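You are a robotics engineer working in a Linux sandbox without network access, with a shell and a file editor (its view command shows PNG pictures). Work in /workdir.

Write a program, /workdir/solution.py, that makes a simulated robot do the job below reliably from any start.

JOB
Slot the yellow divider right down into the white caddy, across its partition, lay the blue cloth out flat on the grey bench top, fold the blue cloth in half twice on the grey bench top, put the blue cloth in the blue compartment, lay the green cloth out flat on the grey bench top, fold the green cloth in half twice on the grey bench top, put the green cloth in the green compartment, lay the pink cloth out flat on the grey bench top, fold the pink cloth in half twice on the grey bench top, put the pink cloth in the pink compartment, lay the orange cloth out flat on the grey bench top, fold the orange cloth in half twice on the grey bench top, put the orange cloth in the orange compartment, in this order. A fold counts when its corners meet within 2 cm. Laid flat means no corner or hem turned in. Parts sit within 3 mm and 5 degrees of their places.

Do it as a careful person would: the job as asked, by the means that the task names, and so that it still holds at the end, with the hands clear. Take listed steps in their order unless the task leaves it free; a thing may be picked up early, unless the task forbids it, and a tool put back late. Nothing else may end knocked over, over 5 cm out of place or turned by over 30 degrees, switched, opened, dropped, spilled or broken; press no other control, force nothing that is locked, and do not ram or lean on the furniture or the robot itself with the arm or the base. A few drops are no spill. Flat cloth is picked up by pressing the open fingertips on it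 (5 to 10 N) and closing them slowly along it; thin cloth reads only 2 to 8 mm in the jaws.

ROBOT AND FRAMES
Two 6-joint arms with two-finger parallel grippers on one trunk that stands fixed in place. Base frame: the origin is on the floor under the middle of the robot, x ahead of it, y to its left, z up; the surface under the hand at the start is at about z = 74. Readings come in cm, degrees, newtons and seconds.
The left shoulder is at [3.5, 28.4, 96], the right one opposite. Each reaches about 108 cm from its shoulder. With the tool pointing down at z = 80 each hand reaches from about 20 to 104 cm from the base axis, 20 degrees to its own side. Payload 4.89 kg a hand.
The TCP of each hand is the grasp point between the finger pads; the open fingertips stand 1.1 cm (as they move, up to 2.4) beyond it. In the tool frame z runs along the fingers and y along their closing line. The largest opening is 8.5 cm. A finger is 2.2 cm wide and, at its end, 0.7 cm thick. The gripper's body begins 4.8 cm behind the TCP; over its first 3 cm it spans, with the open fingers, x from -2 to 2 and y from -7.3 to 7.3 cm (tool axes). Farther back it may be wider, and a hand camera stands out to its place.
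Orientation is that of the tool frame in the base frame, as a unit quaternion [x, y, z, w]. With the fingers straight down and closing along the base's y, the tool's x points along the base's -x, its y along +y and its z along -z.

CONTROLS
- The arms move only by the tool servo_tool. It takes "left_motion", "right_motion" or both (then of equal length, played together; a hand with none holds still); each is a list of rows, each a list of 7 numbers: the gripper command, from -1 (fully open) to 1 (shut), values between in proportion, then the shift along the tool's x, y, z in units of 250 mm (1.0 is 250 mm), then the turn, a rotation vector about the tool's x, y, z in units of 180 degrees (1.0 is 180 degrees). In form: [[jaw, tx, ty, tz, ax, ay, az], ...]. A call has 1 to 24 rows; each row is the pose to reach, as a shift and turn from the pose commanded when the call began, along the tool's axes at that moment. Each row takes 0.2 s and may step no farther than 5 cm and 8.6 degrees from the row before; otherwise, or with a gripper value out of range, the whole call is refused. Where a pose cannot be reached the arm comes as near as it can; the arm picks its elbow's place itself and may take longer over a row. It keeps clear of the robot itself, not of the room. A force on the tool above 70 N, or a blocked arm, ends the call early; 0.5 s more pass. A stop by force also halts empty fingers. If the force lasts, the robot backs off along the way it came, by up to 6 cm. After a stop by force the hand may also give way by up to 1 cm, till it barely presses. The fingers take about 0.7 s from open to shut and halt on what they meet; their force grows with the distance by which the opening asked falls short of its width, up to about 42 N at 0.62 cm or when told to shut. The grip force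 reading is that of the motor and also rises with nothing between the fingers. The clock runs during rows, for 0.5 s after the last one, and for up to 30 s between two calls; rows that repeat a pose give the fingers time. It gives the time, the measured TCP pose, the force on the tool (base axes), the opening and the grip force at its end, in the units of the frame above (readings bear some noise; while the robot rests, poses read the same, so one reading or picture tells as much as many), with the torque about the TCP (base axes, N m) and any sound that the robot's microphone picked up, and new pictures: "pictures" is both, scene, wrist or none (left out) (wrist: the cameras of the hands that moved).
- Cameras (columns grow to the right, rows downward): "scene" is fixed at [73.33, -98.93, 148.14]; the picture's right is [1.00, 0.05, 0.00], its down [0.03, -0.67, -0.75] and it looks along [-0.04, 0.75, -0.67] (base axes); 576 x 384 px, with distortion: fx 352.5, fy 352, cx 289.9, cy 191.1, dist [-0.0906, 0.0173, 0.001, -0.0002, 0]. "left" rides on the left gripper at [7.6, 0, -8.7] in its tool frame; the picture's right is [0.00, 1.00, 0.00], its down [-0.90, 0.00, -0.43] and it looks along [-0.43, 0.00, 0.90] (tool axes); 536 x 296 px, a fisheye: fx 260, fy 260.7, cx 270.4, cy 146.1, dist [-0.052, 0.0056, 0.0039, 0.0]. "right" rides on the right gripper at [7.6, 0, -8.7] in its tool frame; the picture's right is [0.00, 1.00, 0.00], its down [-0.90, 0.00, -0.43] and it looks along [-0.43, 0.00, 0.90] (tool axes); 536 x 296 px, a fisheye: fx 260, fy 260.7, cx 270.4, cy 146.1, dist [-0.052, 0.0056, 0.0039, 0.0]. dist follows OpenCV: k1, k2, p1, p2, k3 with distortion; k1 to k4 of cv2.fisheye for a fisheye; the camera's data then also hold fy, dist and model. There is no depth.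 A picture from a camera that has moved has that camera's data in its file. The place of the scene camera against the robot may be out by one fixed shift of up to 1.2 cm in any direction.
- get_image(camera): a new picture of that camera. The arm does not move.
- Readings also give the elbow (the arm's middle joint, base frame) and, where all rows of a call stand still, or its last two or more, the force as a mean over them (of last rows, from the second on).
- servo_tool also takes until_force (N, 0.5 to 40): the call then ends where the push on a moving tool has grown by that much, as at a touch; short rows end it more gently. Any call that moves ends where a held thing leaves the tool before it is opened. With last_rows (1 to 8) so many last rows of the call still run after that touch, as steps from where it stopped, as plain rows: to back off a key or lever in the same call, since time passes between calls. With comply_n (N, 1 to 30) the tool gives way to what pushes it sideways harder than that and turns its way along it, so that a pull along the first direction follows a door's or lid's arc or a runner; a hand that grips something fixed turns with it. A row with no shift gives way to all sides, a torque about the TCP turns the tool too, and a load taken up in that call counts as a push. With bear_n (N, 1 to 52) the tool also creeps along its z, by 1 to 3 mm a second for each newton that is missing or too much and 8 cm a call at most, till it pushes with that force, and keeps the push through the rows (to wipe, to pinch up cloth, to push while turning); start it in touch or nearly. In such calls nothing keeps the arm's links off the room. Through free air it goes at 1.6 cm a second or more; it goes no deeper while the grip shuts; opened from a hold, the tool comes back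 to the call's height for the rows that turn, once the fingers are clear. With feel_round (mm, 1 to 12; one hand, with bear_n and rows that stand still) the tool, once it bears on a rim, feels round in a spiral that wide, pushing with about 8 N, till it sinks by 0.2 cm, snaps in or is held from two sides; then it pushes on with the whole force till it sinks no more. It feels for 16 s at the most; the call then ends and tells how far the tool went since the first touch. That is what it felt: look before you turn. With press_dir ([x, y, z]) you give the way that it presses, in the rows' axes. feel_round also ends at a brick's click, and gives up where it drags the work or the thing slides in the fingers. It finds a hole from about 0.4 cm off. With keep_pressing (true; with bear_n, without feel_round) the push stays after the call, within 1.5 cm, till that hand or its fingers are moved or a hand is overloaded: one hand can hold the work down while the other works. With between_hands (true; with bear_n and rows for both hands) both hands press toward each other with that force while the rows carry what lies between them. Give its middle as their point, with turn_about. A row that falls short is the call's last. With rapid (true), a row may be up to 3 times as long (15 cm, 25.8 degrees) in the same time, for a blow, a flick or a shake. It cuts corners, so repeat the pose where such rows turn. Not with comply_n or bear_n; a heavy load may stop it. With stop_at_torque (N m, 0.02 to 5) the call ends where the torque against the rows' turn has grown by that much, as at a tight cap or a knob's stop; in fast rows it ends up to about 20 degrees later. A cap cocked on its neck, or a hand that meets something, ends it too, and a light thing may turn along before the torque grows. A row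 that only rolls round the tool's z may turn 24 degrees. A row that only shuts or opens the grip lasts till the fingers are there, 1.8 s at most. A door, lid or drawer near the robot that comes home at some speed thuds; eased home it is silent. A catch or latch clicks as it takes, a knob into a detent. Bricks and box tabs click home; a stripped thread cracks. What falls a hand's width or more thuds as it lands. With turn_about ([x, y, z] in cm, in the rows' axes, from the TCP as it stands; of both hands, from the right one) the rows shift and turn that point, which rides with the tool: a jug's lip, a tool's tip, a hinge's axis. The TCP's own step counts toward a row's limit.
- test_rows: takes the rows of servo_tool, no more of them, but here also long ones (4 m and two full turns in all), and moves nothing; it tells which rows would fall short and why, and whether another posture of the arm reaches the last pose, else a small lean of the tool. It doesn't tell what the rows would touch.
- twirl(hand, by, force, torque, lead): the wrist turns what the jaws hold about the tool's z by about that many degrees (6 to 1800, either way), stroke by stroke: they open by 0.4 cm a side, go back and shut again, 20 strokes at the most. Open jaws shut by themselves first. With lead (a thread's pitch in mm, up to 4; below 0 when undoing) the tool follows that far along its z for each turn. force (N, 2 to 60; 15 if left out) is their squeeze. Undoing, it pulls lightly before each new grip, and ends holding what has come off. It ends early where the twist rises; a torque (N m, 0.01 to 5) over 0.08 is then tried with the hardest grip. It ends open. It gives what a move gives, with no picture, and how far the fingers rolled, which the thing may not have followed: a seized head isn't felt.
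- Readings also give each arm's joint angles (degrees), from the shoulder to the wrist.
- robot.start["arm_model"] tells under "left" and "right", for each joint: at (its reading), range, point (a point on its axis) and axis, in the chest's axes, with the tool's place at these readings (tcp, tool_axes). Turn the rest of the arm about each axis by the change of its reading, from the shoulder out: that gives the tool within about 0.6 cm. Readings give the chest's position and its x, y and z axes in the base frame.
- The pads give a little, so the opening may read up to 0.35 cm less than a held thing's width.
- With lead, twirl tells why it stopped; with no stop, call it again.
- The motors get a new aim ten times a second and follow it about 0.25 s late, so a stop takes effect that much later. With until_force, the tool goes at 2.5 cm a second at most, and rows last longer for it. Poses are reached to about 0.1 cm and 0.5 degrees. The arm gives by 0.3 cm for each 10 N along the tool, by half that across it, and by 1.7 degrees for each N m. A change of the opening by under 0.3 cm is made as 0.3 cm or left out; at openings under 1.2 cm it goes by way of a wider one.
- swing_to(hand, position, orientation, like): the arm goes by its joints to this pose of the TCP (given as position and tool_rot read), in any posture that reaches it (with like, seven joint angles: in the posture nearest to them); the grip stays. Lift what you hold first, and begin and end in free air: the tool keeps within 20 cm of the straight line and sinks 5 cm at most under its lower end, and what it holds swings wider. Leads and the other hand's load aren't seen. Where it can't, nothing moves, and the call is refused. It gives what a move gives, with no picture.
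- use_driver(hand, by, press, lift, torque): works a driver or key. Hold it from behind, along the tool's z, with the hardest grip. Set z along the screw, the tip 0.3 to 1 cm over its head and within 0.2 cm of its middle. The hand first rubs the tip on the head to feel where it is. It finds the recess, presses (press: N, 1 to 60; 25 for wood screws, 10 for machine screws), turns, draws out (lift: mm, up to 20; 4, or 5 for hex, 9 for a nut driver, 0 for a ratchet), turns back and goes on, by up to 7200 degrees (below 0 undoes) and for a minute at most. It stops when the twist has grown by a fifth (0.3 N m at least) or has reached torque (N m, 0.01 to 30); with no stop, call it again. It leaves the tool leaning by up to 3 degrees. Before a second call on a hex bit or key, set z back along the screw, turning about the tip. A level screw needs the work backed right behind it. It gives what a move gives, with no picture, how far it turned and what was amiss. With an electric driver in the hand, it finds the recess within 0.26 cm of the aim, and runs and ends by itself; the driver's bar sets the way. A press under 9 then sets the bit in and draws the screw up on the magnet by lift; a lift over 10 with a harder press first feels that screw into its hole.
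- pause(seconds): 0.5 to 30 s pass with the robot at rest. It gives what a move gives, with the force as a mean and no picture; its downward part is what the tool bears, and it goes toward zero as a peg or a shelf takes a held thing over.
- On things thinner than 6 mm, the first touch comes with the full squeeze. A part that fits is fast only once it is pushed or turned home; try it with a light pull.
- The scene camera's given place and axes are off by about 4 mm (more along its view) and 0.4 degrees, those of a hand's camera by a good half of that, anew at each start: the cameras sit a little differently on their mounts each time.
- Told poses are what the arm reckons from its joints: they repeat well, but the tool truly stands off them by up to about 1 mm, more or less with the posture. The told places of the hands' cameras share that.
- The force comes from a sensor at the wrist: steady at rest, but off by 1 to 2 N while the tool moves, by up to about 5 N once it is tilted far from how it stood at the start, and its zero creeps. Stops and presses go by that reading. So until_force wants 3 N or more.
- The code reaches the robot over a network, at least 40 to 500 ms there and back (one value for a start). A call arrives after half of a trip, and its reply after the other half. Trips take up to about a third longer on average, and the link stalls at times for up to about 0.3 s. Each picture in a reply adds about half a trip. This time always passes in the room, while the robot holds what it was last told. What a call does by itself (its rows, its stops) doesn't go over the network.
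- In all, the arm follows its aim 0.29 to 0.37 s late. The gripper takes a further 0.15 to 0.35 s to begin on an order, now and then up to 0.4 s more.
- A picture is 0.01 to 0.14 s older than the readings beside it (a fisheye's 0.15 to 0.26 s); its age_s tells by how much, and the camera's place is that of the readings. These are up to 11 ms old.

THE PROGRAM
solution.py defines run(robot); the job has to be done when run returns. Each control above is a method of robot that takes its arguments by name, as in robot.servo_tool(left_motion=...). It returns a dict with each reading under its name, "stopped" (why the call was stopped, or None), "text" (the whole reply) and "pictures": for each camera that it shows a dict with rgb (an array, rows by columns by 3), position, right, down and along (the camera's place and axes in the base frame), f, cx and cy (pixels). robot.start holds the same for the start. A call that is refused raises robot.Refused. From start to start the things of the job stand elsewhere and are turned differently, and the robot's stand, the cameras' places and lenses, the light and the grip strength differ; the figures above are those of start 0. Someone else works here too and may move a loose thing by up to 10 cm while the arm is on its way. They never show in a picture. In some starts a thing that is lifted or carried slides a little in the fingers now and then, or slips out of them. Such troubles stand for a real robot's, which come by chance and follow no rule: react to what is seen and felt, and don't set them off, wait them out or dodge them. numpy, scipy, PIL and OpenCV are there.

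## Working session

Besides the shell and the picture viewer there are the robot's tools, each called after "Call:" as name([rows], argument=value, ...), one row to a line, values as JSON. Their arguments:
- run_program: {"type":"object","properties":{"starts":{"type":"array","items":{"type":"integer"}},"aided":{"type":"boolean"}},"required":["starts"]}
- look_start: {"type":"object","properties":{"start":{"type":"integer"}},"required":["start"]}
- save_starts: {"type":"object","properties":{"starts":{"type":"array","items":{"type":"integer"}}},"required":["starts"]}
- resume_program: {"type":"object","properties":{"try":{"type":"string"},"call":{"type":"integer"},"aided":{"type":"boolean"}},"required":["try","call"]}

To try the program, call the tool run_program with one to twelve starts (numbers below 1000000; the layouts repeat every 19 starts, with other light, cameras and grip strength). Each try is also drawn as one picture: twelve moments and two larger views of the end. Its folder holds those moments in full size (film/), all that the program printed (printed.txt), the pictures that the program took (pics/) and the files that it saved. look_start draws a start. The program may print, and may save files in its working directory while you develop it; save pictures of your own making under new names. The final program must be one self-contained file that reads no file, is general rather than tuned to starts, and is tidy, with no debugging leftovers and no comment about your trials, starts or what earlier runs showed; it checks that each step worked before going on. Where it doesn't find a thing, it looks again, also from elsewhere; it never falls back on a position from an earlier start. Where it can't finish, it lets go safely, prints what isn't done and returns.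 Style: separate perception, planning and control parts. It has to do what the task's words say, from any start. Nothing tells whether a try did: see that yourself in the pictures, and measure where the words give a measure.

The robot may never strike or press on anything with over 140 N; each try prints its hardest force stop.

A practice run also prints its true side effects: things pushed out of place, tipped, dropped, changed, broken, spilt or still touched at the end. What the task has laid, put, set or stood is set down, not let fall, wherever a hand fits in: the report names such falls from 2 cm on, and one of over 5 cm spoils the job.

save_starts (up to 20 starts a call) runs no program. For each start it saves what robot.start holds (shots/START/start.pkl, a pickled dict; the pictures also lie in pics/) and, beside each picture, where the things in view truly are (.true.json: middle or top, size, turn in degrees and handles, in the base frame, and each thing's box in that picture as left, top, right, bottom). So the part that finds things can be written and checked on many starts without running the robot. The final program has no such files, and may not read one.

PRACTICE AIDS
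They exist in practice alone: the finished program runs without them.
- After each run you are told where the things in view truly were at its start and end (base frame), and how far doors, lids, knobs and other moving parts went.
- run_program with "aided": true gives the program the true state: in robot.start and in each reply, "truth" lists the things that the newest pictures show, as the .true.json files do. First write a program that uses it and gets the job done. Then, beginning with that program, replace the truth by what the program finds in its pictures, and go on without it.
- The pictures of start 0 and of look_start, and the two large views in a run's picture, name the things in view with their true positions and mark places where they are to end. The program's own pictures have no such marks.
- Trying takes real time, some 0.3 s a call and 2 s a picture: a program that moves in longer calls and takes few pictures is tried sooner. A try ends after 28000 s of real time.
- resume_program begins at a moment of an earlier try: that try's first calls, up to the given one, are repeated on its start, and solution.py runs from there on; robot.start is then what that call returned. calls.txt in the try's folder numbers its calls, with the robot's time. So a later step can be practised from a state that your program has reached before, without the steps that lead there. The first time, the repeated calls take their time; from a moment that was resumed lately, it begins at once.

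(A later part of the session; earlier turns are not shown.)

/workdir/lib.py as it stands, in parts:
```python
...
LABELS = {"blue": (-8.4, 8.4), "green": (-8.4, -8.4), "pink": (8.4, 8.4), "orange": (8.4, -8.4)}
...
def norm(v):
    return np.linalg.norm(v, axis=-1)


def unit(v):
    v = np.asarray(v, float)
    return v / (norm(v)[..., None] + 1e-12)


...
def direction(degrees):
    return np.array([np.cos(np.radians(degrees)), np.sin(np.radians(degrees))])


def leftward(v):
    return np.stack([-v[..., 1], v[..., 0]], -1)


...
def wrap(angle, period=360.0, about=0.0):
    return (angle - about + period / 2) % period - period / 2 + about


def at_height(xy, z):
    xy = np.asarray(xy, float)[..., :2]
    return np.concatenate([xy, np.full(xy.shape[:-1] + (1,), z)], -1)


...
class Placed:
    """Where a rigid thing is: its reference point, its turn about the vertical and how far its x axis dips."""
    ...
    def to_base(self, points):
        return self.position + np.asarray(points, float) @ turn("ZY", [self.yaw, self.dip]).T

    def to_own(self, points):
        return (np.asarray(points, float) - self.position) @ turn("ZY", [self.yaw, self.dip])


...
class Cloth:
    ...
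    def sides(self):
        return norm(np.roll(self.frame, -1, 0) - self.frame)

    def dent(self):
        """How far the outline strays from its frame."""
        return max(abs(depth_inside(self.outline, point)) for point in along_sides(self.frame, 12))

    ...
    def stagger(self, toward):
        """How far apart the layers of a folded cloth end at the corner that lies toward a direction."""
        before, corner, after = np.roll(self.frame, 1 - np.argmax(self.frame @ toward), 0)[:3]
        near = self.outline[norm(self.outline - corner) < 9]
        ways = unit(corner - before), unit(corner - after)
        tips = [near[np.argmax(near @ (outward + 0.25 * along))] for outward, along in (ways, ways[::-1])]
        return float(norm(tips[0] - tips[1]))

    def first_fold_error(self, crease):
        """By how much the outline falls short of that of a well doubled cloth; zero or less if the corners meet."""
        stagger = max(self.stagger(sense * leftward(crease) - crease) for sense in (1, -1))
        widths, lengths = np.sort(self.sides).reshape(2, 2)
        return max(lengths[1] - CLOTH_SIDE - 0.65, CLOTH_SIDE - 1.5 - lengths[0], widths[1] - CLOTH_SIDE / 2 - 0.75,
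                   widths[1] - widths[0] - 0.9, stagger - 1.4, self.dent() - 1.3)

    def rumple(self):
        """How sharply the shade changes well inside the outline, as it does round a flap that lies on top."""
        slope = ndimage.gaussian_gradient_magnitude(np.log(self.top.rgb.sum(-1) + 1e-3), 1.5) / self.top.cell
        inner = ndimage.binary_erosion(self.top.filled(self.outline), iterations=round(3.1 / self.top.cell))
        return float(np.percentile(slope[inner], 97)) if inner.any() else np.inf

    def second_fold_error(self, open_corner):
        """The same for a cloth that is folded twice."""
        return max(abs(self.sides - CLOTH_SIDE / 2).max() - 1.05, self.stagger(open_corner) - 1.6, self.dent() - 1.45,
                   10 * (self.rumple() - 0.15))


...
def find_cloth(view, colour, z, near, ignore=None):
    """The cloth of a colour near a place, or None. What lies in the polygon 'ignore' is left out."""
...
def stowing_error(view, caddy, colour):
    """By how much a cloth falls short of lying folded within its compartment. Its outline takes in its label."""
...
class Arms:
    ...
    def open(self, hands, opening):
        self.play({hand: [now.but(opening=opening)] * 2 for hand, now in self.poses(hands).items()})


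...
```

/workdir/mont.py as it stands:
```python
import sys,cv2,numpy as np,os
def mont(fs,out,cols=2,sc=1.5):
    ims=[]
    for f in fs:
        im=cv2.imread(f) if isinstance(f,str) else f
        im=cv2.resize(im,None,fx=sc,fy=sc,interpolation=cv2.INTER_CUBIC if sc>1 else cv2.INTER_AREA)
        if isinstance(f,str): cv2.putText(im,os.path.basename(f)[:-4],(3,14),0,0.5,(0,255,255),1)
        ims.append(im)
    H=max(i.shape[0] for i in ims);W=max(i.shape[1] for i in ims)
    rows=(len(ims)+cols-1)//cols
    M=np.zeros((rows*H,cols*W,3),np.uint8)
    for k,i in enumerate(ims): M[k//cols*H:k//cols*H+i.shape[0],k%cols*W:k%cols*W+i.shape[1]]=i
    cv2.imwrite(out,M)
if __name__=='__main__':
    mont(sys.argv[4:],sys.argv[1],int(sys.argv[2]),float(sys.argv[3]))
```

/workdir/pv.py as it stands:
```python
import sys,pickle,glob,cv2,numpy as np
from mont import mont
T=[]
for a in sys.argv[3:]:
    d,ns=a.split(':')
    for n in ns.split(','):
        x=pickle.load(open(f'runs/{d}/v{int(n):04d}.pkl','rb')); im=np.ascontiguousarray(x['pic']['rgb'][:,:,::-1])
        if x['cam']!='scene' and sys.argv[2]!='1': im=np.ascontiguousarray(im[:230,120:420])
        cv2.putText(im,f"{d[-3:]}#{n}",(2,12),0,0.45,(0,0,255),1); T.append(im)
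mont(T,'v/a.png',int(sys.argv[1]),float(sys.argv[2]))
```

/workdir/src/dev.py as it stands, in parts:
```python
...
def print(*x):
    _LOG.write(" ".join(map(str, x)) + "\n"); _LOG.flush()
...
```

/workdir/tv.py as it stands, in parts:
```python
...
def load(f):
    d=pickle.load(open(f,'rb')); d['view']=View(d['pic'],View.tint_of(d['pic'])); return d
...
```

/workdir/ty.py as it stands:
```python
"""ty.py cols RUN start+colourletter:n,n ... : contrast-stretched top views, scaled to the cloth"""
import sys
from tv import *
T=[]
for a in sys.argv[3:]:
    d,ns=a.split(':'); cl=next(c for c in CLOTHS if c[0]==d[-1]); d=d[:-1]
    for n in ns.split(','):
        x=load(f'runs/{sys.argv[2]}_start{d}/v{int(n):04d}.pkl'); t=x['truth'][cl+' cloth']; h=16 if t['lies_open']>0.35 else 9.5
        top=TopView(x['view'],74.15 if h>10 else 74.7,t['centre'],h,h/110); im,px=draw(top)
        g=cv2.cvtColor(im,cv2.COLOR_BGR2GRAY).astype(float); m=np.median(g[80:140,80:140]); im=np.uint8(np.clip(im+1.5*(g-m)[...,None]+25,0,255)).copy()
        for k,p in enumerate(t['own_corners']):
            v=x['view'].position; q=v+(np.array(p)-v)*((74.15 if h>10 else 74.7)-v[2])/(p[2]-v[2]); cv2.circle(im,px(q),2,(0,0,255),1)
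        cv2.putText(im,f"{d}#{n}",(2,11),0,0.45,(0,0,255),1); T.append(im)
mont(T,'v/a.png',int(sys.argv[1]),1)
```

View /workdir/v/a.png

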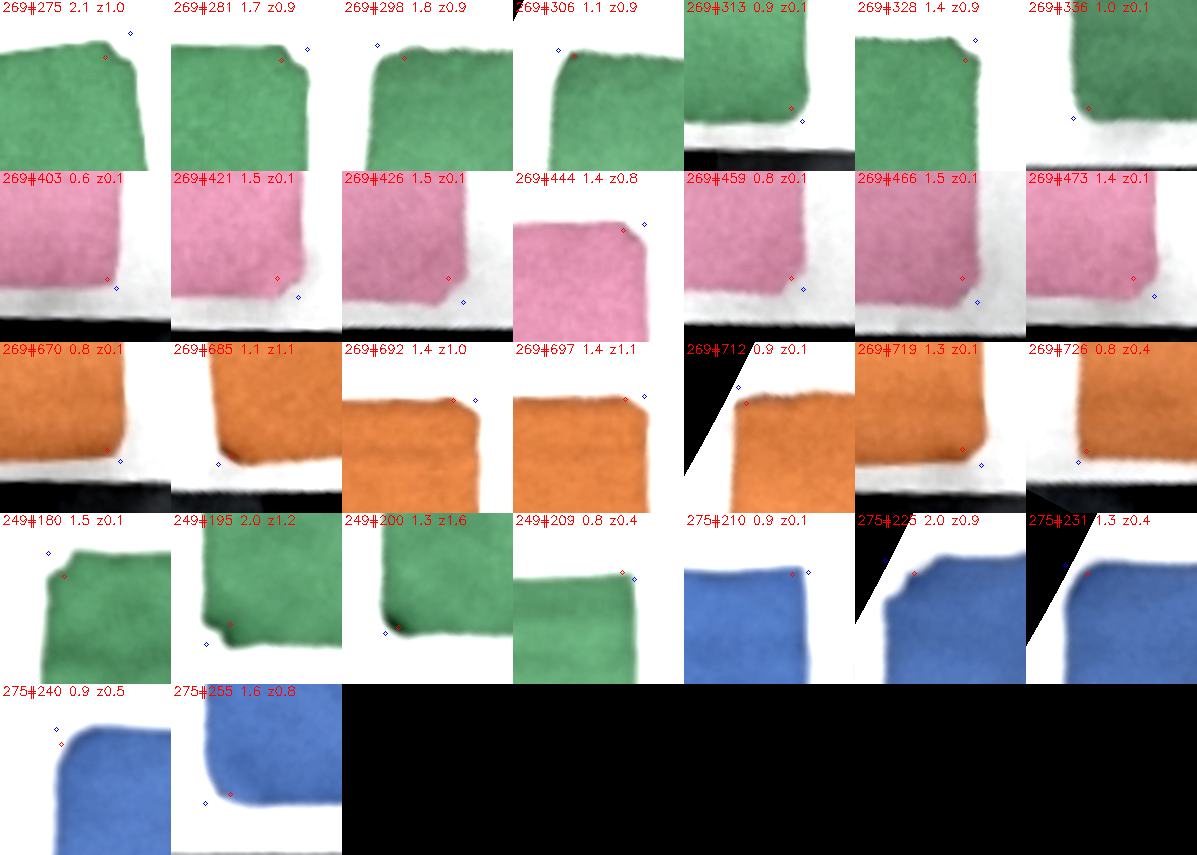

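```bash
cd /workdir && cat > t43.py <<'E'
import glob,re,sys
from tv import *
out={1:[],2:[],3:[]}
for d in sorted(glob.glob(sys.argv[1] if len(sys.argv)>1 else 'runs/05[0-2]_*')):
    for l in open(d+'/log.txt'):
        m=re.match(r'SEE (\d+) (\w+) (0.4|0.7|1.0) ',l)
        if not m: continue
        x=load(f'{d}/v{int(m[1]):04d}.pkl'); cl=m[2]; t=x['truth'][cl+' cloth']; oc=np.array(t['own_corners']); D=np.sort(norm(oc[:,None,:2]-oc[:,:2])[np.triu_indices(4,1)]); D3=np.sort(norm(oc[:,None]-oc)[np.triu_indices(4,1)])
        tag=f'{d[6:8]}.{d[14:]}{cl[0]}#{m[1]}'
        if m[3]=='0.4':
            c=find_cloth(x['view'],cl,74.32,np.array(t['centre'])); w=direction(0); st=max(c.stagger(s*leftward(w)-w) for s in (1,-1))
            out[1].append((round(c.first_fold_error(w),2),tag,f'T{D[1]:.1f}/{D3[1]:.1f} {np.sort(c.sides).round(1)} st{st:.1f} d{c.dent():.1f} r{c.rumple():.2f}',D[1]))
        elif m[3]=='0.7':
            c=find_cloth(x['view'],cl,74.62,np.array(t['centre'])); w=unit([1,-1])
            out[2].append((round(c.second_fold_error(w),2),tag,f'T{D[-1]:.1f}/{D3[-1]:.1f} {c.sides.round(1)} st{c.stagger(w):.1f} d{c.dent():.1f} r{c.rumple():.2f}',D[-1]))
        else:
            k=x['truth']['white cloth caddy']; cad=Placed(at_height(np.array(k['centre']),74.37),wrap(k['yaw'],90))
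            mid=cad.to_base([*LABELS[cl],0.3]); c=find_cloth(x['view'],cl,mid[2],mid); far=abs(cad.to_own(at_height(c.outline,mid[2]))[:,:2]-LABELS[cl]).max()
            out[3].append((round(stowing_error(x['view'],cad,cl),2),tag,f'T{D[-1]:.1f}/{D3[-1]:.1f} far{far:.1f} s{c.sides.max():.1f} r{c.rumple():.2f} top{t["top_z"]-74:.1f}',D[-1]))
for k,v in out.items():
    print('==',k,len(v))
    for r in sorted(v):
        if r[0]>-0.3 or r[3]>1.6: print(*r[:3])
E
python3 t43.py
```

```text
== 1 64
-0.66 52.280g#357 T2.1/3.2 [12.3 12.4 25.2 25.2] st0.7 d0.3 r0.07
-0.64 51.253b#95 T1.6/1.7 [12.4 12.6 25.4 25.4] st0.6 d0.4 r0.06
-0.38 52.269p#483 T2.5/2.5 [12.7 12.8 25.6 25.8] st0.8 d0.5 r0.07
-0.28 51.264g#371 T0.3/0.5 [12.6 12.6 25.5 25.8] st1.1 d0.4 r0.07
-0.27 50.222b#93 T0.4/0.5 [12.7 12.7 25.5 25.9] st0.5 d0.7 r0.07
-0.25 51.250p#463 T0.7/0.9 [12.6 12.8 25.7 25.9] st1.1 d0.5 r0.07
-0.24 51.249b#90 T0.6/1.1 [12.7 12.7 25.7 25.9] st0.7 d0.4 r0.04
-0.24 51.250b#93 T0.6/1.5 [12.6 12.7 25.3 25.9] st0.6 d0.6 r0.07
-0.24 52.269o#736 T0.6/0.7 [12.7 12.8 25.6 25.9] st0.8 d0.5 r0.06
-0.24 52.275g#498 T0.6/0.6 [12.5 12.5 25.4 25.5] st1.2 d0.3 r0.06
-0.22 51.254b#137 T0.8/1.8 [12.7 12.8 25.8 25.9] st0.9 d0.3 r0.06
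-0.21 52.249o#517 T0.5/0.9 [12.6 12.7 25.7 25.9] st0.8 d0.5 r0.08
-0.2 52.249p#412 T0.8/1.4 [12.7 12.8 25.9 25.9] st0.6 d0.3 r0.08
-0.19 52.269b#84 T0.6/0.8 [12.6 12.7 25.6 26. ] st0.4 d0.3 r0.05
-0.18 52.249b#84 T0.5/1.3 [12.7 12.7 25.7 26. ] st0.7 d0.4 r0.05
-0.17 51.254g#254 T0.2/0.6 [12.6 12.6 25.4 26. ] st0.6 d0.3 r0.09
-0.16 52.284p#274 T0.9/0.9 [12.7 12.8 25.7 26. ] st1.0 d0.4 r0.10
-0.1 52.280g#504 T0.7/1.1 [12.3 12.5 25.4 25.4] st1.3 d0.6 r0.08
-0.08 52.275p#614 T1.2/1.2 [12.  12.8 25.5 25.6] st0.6 d0.5 r0.12
-0.06 51.264b#244 T0.7/1.1 [12.6 12.6 25.6 26.1] st1.1 d0.5 r0.07
0.32 52.283g#538 T1.1/1.1 [12.3 12.4 25.1 25.4] st1.7 d1.0 r0.09
0.33 52.283g#588 T1.2/1.2 [12.3 12.4 25.  25.6] st1.7 d0.9 r0.07
0.34 52.283g#655 T1.1/1.1 [12.4 12.4 25.1 25.6] st1.7 d0.9 r0.06
0.8 50.212b#90 T3.1/3.2 [12.1 13.8 25.5 26. ] st1.1 d0.9 r0.04
1.01 51.260g#306 T2.4/2.4 [12.3 12.6 25.6 26.4] st2.4 d1.1 r0.08
1.18 51.254p#428 T0.5/0.7 [10.9 13.  25.6 26.1] st0.6 d0.4 r0.19
1.65 51.264b#191 T2.8/2.8 [12.5 12.8 25.8 26.7] st3.0 d1.2 r0.09
2.01 51.260g#218 T3.2/3.3 [12.  13.7 25.4 25.9] st3.4 d1.0 r0.05
== 2 56
-0.84 52.269p#502 T2.6/2.6 [12.9 13.  12.9 12.7] st0.6 d0.6 r0.06
-0.72 52.269g#364 T2.2/2.2 [12.9 12.8 12.6 12.6] st0.6 d0.3 r0.08
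-0.46 52.284p#291 T1.7/1.7 [13.  13.2 13.2 12.9] st1.1 d0.5 r0.07
-0.28 52.269o#753 T0.7/1.0 [12.9 12.7 12.8 12.3] st1.3 d0.3 r0.10
-0.24 51.254g#271 T0.9/1.1 [12.7 12.8 13.6 12.9] st0.6 d1.0 r0.08
-0.22 51.250p#480 T1.2/1.9 [12.7 12.8 13.5 12.7] st1.4 d0.7 r0.07
-0.2 51.250b#110 T1.0/1.2 [12.9 12.3 13.5 12.8] st0.5 d1.2 r0.08
-0.18 51.253o#416 T1.9/1.9 [12.8 12.4 13.6 12.9] st1.1 d1.1 r0.07
-0.16 51.253o#557 T1.2/1.8 [12.8 12.5 13.2 11.9] st0.4 d0.4 r0.10
-0.09 50.218b#106 T1.2/1.2 [13.1 12.9 13.4 12.8] st0.4 d1.4 r0.07
-0.08 52.275g#516 T1.5/1.9 [12.6 12.2 13.5 12.8] st1.5 d1.1 r0.09
-0.05 51.264g#389 T1.3/1.3 [12.6 12.6 13.6 12.9] st1.6 d0.5 r0.08
-0.04 52.269o#587 T1.8/2.0 [12.8 12.5 13.7 13. ] st1.6 d1.0 r0.11
-0.03 51.264b#106 T1.5/1.5 [13.  12.4 13.8 13.2] st0.6 d1.2 r0.07
0.04 51.264g#483 T1.5/1.5 [12.9 12.5 13.8 12.9] st1.5 d1.3 r0.12
0.14 51.250p#581 T1.2/1.2 [12.8 12.8 13.7 12.4] st1.7 d1.0 r0.09
0.14 52.275b#124 T1.9/1.9 [13.  12.9 12.8 12.5] st1.7 d0.8 r0.11
0.31 52.249p#329 T0.7/1.6 [13.  12.4 13.8 12.3] st0.4 d0.9 r0.18
0.32 52.275p#632 T1.8/1.9 [12.9 13.  12.6 12.1] st1.9 d0.5 r0.11
0.53 51.250g#383 T6.1/6.2 [12.8 11.4 12.9 11.2] st0.4 d0.7 r0.20
0.69 51.250g#292 T1.7/1.9 [12.8 12.9 13.2 12. ] st2.3 d0.7 r0.16
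1.55 50.212b#114 T3.1/3.1 [12.9 13.1 13.9 12.3] st3.2 d0.8 r0.08
2.05 52.275g#411 T8.1/8.1 [12.8 13.5 12.5 12.1] st0.8 d0.6 r0.36
2.43 52.283g#218 T18.5/18.5 [12.9 13.3 12.5 14. ] st0.9 d1.1 r0.39
2.52 52.283g#468 T17.7/17.9 [12.5 13.3 12.3 15.7] st1.0 d2.6 r0.40
== 3 39
-0.73 52.269p#521 T2.7/2.7 far7.9 s14.7 r0.08 top2.8
-0.62 52.249g#255 T1.7/1.8 far7.1 s13.1 r0.09 top1.8
-0.51 52.275g#537 T1.7/2.0 far7.2 s13.2 r0.10 top2.4
-0.48 52.269g#383 T2.4/2.5 far7.4 s13.7 r0.10 top2.1
-0.17 51.253o#576 T1.2/1.9 far7.4 s13.6 r0.13 top2.1
0.07 52.269g#221 T1.3/1.7 far7.4 s13.9 r0.16 top4.0
0.22 52.269o#772 T0.7/0.9 far9.4 s15.8 r0.08 top1.8
0.82 51.250g#402 T5.9/6.0 far7.7 s14.3 r0.23 top2.5
6.61 52.269o#621 T15.5/15.5 far16.1 s22.2 r0.34 top6.1
```

```bash
cd /workdir && python3 pv.py 3 0.8 052_start269:221,772,521 && python3 - <<'E'
import pickle
for n,c in ((221,'green'),(772,'orange')):
    t=pickle.load(open(f'runs/052_start269/v{n:04d}.pkl','rb'))['truth']; print(t[c+' cloth'],t[c+' compartment'])
E
```

```text
{'name': 'green cloth', 'centre': [39.8, -49.9, 75.5], 'corners': [[34.6, -44.0, 74.5], [34.8, -56.3, 74.9], [46.7, -55.3, 75.2], [43.9, -43.3, 74.5]], 'top_z': 78.0, 'own_corners': [[35.6, -56.7, 74.8], [34.8, -56.3, 74.9], [35.2, -55.5, 75.9], [35.6, -56.3, 74.6]], 'lies_open': 0.23} {'name': 'green compartment', 'top': [40.7, -50.4, 74.4], 'size': [16.0, 16.0], 'yaw': -90.0}
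{'name': 'orange cloth', 'centre': [57.2, -50.4, 74.8], 'corners': [[51.0, -44.0, 74.6], [51.5, -56.8, 74.9], [64.1, -56.2, 74.5], [63.7, -43.8, 75.2]], 'top_z': 75.8, 'own_corners': [[51.5, -56.6, 74.5], [51.6, -56.1, 75.2], [51.5, -56.8, 74.9], [51.6, -56.5, 74.6]], 'lies_open': 0.26} {'name': 'orange compartment', 'top': [57.0, -51.2, 74.4], 'size': [16.0, 16.0], 'yaw': -90.0}
```

View /workdir/v/a.png

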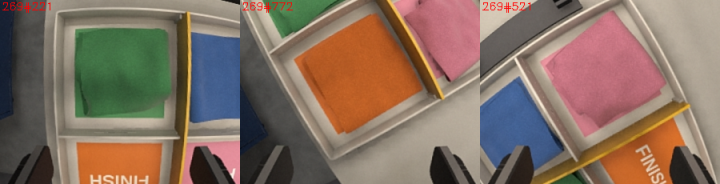

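```bash
cd /workdir && awk '/^SEE 373/,/needs another/' runs/052_start280/log.txt | grep -vE " test |look" | cut -c1-200; n1=$(grep -E "^SEE" runs/052_start280/log.txt | awk '$2>372 && $2<396 {printf "%s,",$2}' | sed 's/,$//'); n2=$(grep -E "^SEE" runs/052_start269/log.txt | awk '$2>586 && $2<615 {printf "%s,",$2}' | sed 's/,$//');  python3 ty.py 4 052 280g:$n1 269o:$n2
```

```text
SEE 373 green 0.7 | t973 [12.4 12.9 13.2 12.2] d0.9 | T [0.2 0.4 0.3 0.4 0.2 0.5] [0.3 0.5 0.8 2.3] 0.26 top2.4
E-0.32 st0.6 r0.12
PLAN 373 [('r', 66.0, 3.4, 82.4, 0.0)] | slide
  #376 1917s t=979.9 slide>slide>travel>follow | r [65.5, 2.89, 84.49] F[0.1, -0.3, 0.7] w6.29 g0.0
  #377 1920s t=982.0 slide>slide>travel>follow | r [65.99, 3.51, 76.39] F[-0.4, 0.0, 1.2] w5.98 g0.4
  #378 1939s t=987.3 slide_out>slide>slide>follow | r [52.14, 4.0, 76.23] F[1.7, -0.6, 5.4] w5.98 g0.9
SEE 380 green 0.3 | t990 [12.7 13.7 12.6 12.4] d1.6 | T [0.3 0.4 0.6 1.0 0.6 0.8] [-0.1  0.   0.3  1. ] 0.26 top1.7
PLAN 380 [('r', 52.2, 3.8, -0.4, 0.0)] | slide
  #382 1949s t=993.1 slide>slide>travel>follow | r [52.14, 3.91, 76.41] F[-0.4, -0.1, 0.9] w5.98 g0.5
  #383 1954s t=995.0 slide_out>slide>slide>follow | r [52.07, 3.89, 76.27] F[1.0, -1.3, 4.8] w5.98 g0.6
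SEE 385 green 0.3 | t998 [12.6 13.8 12.7 12.2] d1.6 | T [0.2 0.4 0.7 1.0 0.6 0.9] [-0.1  0.   0.2  0.9] 0.26 top1.6
PLAN 385 [('r', 52.2, 3.7, 0.1, 0.0)] | slide
  #387 1964s t=1000.8 slide>slide>travel>follow | r [52.09, 3.82, 76.39] F[-0.5, -0.8, 1.7] w6.09 g0.2
  #388 1970s t=1002.7 slide_out>slide>slide>follow | r [52.03, 3.89, 76.24] F[0.2, -0.8, 4.8] w6.12 g1.0
SEE 390 green 0.3 | t1005 [12.6 13.9 12.7 12. ] d1.6 | T [0.2 0.4 0.8 1.1 0.6 0.9] [-0.1  0.   0.2  0.9] 0.26 top1.6
The green cloth needs another go: it would not slide to the bench's edge.
```

View /workdir/v/a.png

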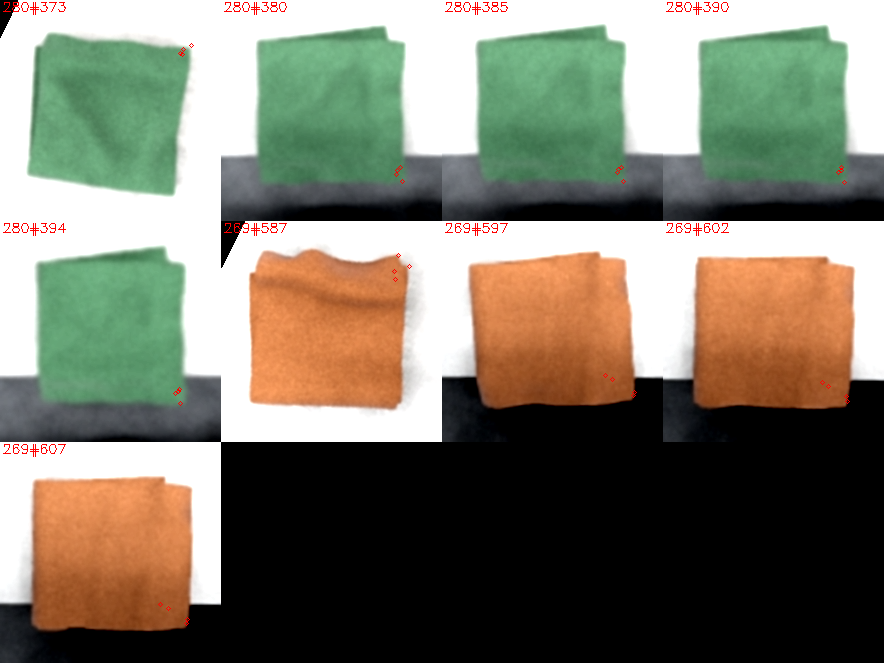

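```bash
cd /workdir && cat t36.py | head -50; python3 t36.py 052 2>&1 | tail -50 | cut -c1-200
```

```text
"""signed offsets (long = out through the short hem, lat = out through the long hem) of the layers 2,3,4 against the bottom one"""
import sys,glob,re,pickle,numpy as np
from lib import *
from tv import load,CAD
fm=lambda v:"["+" ".join(f"{x:4.1f}" for x in v)+"]"
R={}
for run in sys.argv[1:]:
  for f in sorted(glob.glob(f"runs/{run}*/log.txt")):
    d=f[:-7]; order=None; way=None; tag=""
    for l in open(f):
        p=l.split()
        if l.startswith("PLAN") and "clamp" in l: tag=l.split("clamp")[1].strip()
        if l.startswith("VAR") and p[1] in("away","toward"): way=p[1]
        if not l.startswith("SEE"): continue
        th=float(p[3]); x=pickle.load(open(d+f"v{int(p[1]):04d}.pkl","rb")); T=x["truth"].get(p[2]+" cloth")
        if not T or "own_corners" not in T: continue
        c=np.array(T["own_corners"]); D=norm(c[:,None,:2]-c[:,:2])
        if th<0.2: flat=c; continue
        if D.max()>10:
            flipped=c[:,0]<c[:,0].mean(); near=flat[:,0]<flat[:,0].mean(); top=~near if way=="toward" else near
            order=np.argsort(np.where(flipped,3-top,top*1),kind='stable'); prev=None; continue
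        v=load(d+f"v{int(p[1]):04d}.pkl")['view']; cl=find_cloth(v,p[2],74.7,T['centre'],None if th==1 else CAD(x['truth']))
        if cl is None: continue
        fr=np.roll(cl.frame,-np.argmin(norm(cl.frame-c[:,:2].mean(0))),0); u=unit(fr[0]-fr[2]); lo,la=direction(heading(u)+45),direction(heading(u)-45)
        q=c[order][:,:2]; q=q[1:]-q[0]; k={.7:'F2',.3:'ov',.4:'ov',1:'ST'}[th]
        if k=='ov': prev=(q@lo,q@la); continue
        print(f"{run} {d[14:-1]}{p[2][0]}" if k=='F2' else " "*8,k,f"{D.max():.1f} long",fm(q@lo),"lat",fm(q@la),"z",fm(c[order][:,2]-(74.4 if th==1 else 74)),tag,way if k=='F2' else '')
        R.setdefault(k,[]).append(np.r_[q@lo,q@la])
for k,v in R.items(): print(k,fm(np.median(v,0)),fm(np.std(v,0)))
052 249b F2 0.7 long [-0.2  0.4 -0.2] lat [-0.1  0.3  0.4] z [ 0.1  0.4  0.6  0.8] 60/0 y-0 150 None
         ST 1.0 long [-0.2 -0.2 -1.0] lat [-0.1  0.1  0.3] z [ 0.1  0.5  0.7  0.8] 60/0 y-0 to56 
052 249g F2 1.4 long [ 0.5 -0.8  0.3] lat [-0.2 -0.7 -0.1] z [ 0.1  0.2  0.5  1.5] 60/0 y0 150 None
         ST 1.7 long [ 0.3 -1.0 -0.1] lat [-0.5 -1.4 -0.4] z [ 0.1  0.3  0.6  1.1] 60/0 y-0 to-124 
052 249p F2 0.7 long [-0.4 -0.2 -0.3] lat [-0.1  0.6  0.6] z [ 0.2  0.4  1.1  1.6] 60/0 y0 150 None
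052 249p F2 0.7 long [ 0.7  0.5  0.6] lat [-0.1 -0.1  0.2] z [ 0.2  0.2  0.4  1.1] 60/0 y0 150 None
         ST 0.9 long [ 0.2  0.3 -0.1] lat [-0.3 -0.8 -0.6] z [ 0.1  0.2  0.4  1.0] 60/0 y0 to146 
052 249o F2 0.6 long [ 0.5  0.0  0.2] lat [-0.4  0.0 -0.0] z [ 0.1  0.3  0.3  0.9] 60/0 y0 150 None
         ST 0.7 long [ 0.5 -0.1 -0.2] lat [-0.4 -0.3 -0.3] z [ 0.2  0.3  0.4  1.1] 60/0 y-0 to-124 
052 269b F2 1.2 long [-0.2  1.0  0.6] lat [-0.1  0.0 -0.3] z [ 0.3  0.5  0.4  0.7] 48/22 y0 150 None
         ST 0.8 long [ 0.0  0.6 -0.1] lat [-0.2  0.1  0.4] z [ 0.4  0.5  0.8  0.9] 52/15 y4 to57 
052 269g F2 1.2 long [ 0.1 -0.2 -1.1] lat [-0.1  0.5 -0.3] z [ 0.8  1.0  1.2  1.9] 48/22 y0 150 None
         ST 1.3 long [ 0.4 -0.0 -0.8] lat [ 0.0  0.8  0.4] z [ 0.2  0.4  0.5  1.5] 52/15 y4 to-121 
052 269g F2 2.2 long [ 0.3 -1.5 -0.9] lat [-0.1 -1.3 -0.5] z [ 0.1  0.6  1.1  1.0] 48/22 y0 150 None
         ST 2.4 long [ 1.5 -0.4  0.3] lat [ 1.1 -0.4  0.7] z [ 0.1  0.4  1.0  0.8] 52/15 y4 to-123 
052 269p F2 2.6 long [-0.8 -0.2 -1.3] lat [-2.5 -0.1 -0.8] z [ 0.1  0.2  0.3  1.3] 48/22 y0 150 None
         ST 2.7 long [-0.8 -0.2 -1.5] lat [-2.6 -0.3 -0.8] z [ 0.1  0.3  0.3  1.3] 52/15 y4 to147 
052 269o F2 1.8 long [ 0.6  0.8  1.8] lat [-0.1  0.9  0.0] z [ 0.1  0.3  1.3  1.0] 48/22 y0 150 None
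052 269o F2 0.7 long [-0.4  0.3 -0.3] lat [-0.1 -0.3 -0.5] z [ 0.1  0.2  0.6  0.9] 48/22 y0 150 None
         ST 0.7 long [-0.1  0.2 -0.5] lat [-0.1  0.0 -0.1] z [ 0.1  0.2  0.5  0.8] 52/15 y4 to-123 
052 275b F2 1.9 long [ 0.3  1.1  0.8] lat [-0.2 -1.5 -1.3] z [ 0.1  0.5  0.4  0.8] 52/15 y4 150 None
052 275b F2 0.3 long [ 0.1 -0.1  0.1] lat [-0.1  0.1  0.2] z [ 0.1  0.2  0.5  1.1] 52/15 y4 150 None
         ST 0.5 long [-0.1 -0.5 -0.4] lat [-0.1  0.2  0.3] z [ 0.1  0.3  0.4  1.1] 54/8 y6 to55 
052 275g F2 8.1 long [-0.1  0.2 -7.7] lat [ 0.0 -0.5 -2.2] z [ 0.4  0.6  0.9  1.4] 52/15 y4 150 None
052 275g F2 1.5 long [ 0.1  1.0 -0.2] lat [-0.2  0.4 -0.5] z [ 0.1  0.3  0.7  1.9] 52/15 y4 150 None
         ST 1.7 long [ 0.1  1.0 -0.4] lat [-0.6 -0.4 -1.3] z [ 0.1  0.4  0.7  1.5] 54/0 y6 to-125 
052 275p F2 1.8 long [ 0.4 -0.2 -0.6] lat [-1.3  0.3  0.2] z [ 0.2  0.2  0.3  0.5] 52/15 y4 150 None
052 280b F2 0.7 long [-0.2  0.5 -0.2] lat [ 0.1  0.3  0.2] z [ 0.1  0.5  0.8  0.9] 60/0 y4 150 None
         ST 0.7 long [-0.2  0.1 -0.6] lat [-0.1 -0.1 -0.2] z [ 0.1  0.6  0.8  0.9] 60/0 y4 to146 
052 280g F2 0.5 long [-0.2  0.2  0.2] lat [ 0.1  0.1  0.4] z [ 0.3  0.5  0.8  2.3] 60/0 y4 150 None
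052 280g F2 0.5 long [-0.0  0.1 -0.3] lat [-0.2 -0.0 -0.4] z [ 0.4  0.8  1.4  2.1] 60/0 y4 150 None
         ST 0.9 long [-0.2 -0.1 -0.7] lat [-0.2 -0.1 -0.5] z [ 0.4  0.8  1.4  1.8] 60/0 y4 to-125 
052 280p F2 0.9 long [-0.1  0.3 -0.2] lat [-0.1  0.7  0.4] z [ 0.1  0.2  0.4  0.6] 60/0 y4 150 None
         ST 0.8 long [-0.1 -0.0 -0.6] lat [-0.2  0.2 -0.3] z [ 0.1  0.3  0.4  0.6] 60/0 y4 to146 
052 280o F2 0.9 long [ 0.7  0.5  0.7] lat [-0.1  0.3  0.5] z [ 0.1  0.3  0.2  0.3] 60/0 y4 150 None
         ST 0.5 long [ 0.4  0.2  0.0] lat [-0.3 -0.1  0.0] z [ 0.1  0.4  0.3  0.5] 60/0 y6 to-125 
052 283b F2 0.5 long [-0.1  0.4  0.0] lat [-0.1  0.0 -0.2] z [ 0.8  1.0  1.2  1.3] 52/15 y-0 150 None
         ST 0.9 long [-0.1  0.1 -0.8] lat [-0.0  0.0  0.3] z [ 0.3  0.5  0.7  0.9] 54/8 y8 to56 
052 284b F2 0.9 long [ 0.0  0.8  0.3] lat [ 0.1  0.5  0.5] z [ 0.1  0.4  0.6  0.7] 60/0 y-2 150 None
         ST 0.7 long [ 0.1  0.3 -0.4] lat [ 0.0  0.0  0.1] z [ 0.1  0.5  0.6  0.8] 60/0 y-2 to146 
052 284g F2 0.8 long [ 0.2  0.7  0.5] lat [-0.0  0.3  0.2] z [ 0.1  0.3  0.4  0.6] 60/0 y0 150 None
         ST 0.6 long [ 0.0  0.3 -0.3] lat [-0.3 -0.5 -0.5] z [ 0.1  0.2  0.4  0.8] 60/0 y0 to-126 
052 284p F2 1.7 long [-0.7  1.0 -0.0] lat [-0.2 -0.2  0.1] z [ 0.1  0.3  0.3  0.6] 60/0 y0 150 None
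         ST 1.2 long [-0.5  0.4 -0.8] lat [-0.3 -0.5 -0.4] z [ 0.1  0.3  0.6  0.7] 60/0 y-0 to147 
052 284o F2 0.4 long [ 0.2  0.4  0.4] lat [-0.2  0.2  0.2] z [ 0.1  0.2  0.9  1.1] 60/0 y-0 150 None
         ST 0.4 long [ 0.1 -0.0 -0.2] lat [-0.4 -0.2 -0.2] z [ 0.1  0.3  1.1  1.2] 60/0 y0 to-124 
F2 [ 0.0  0.3  0.0 -0.1  0.1  0.1] [ 0.4  0.6  1.6  0.5  0.5  0.6]
ST [ 0.0  0.0 -0.4 -0.2 -0.1 -0.2] [ 0.5  0.4  0.4  0.6  0.4  0.5]
```

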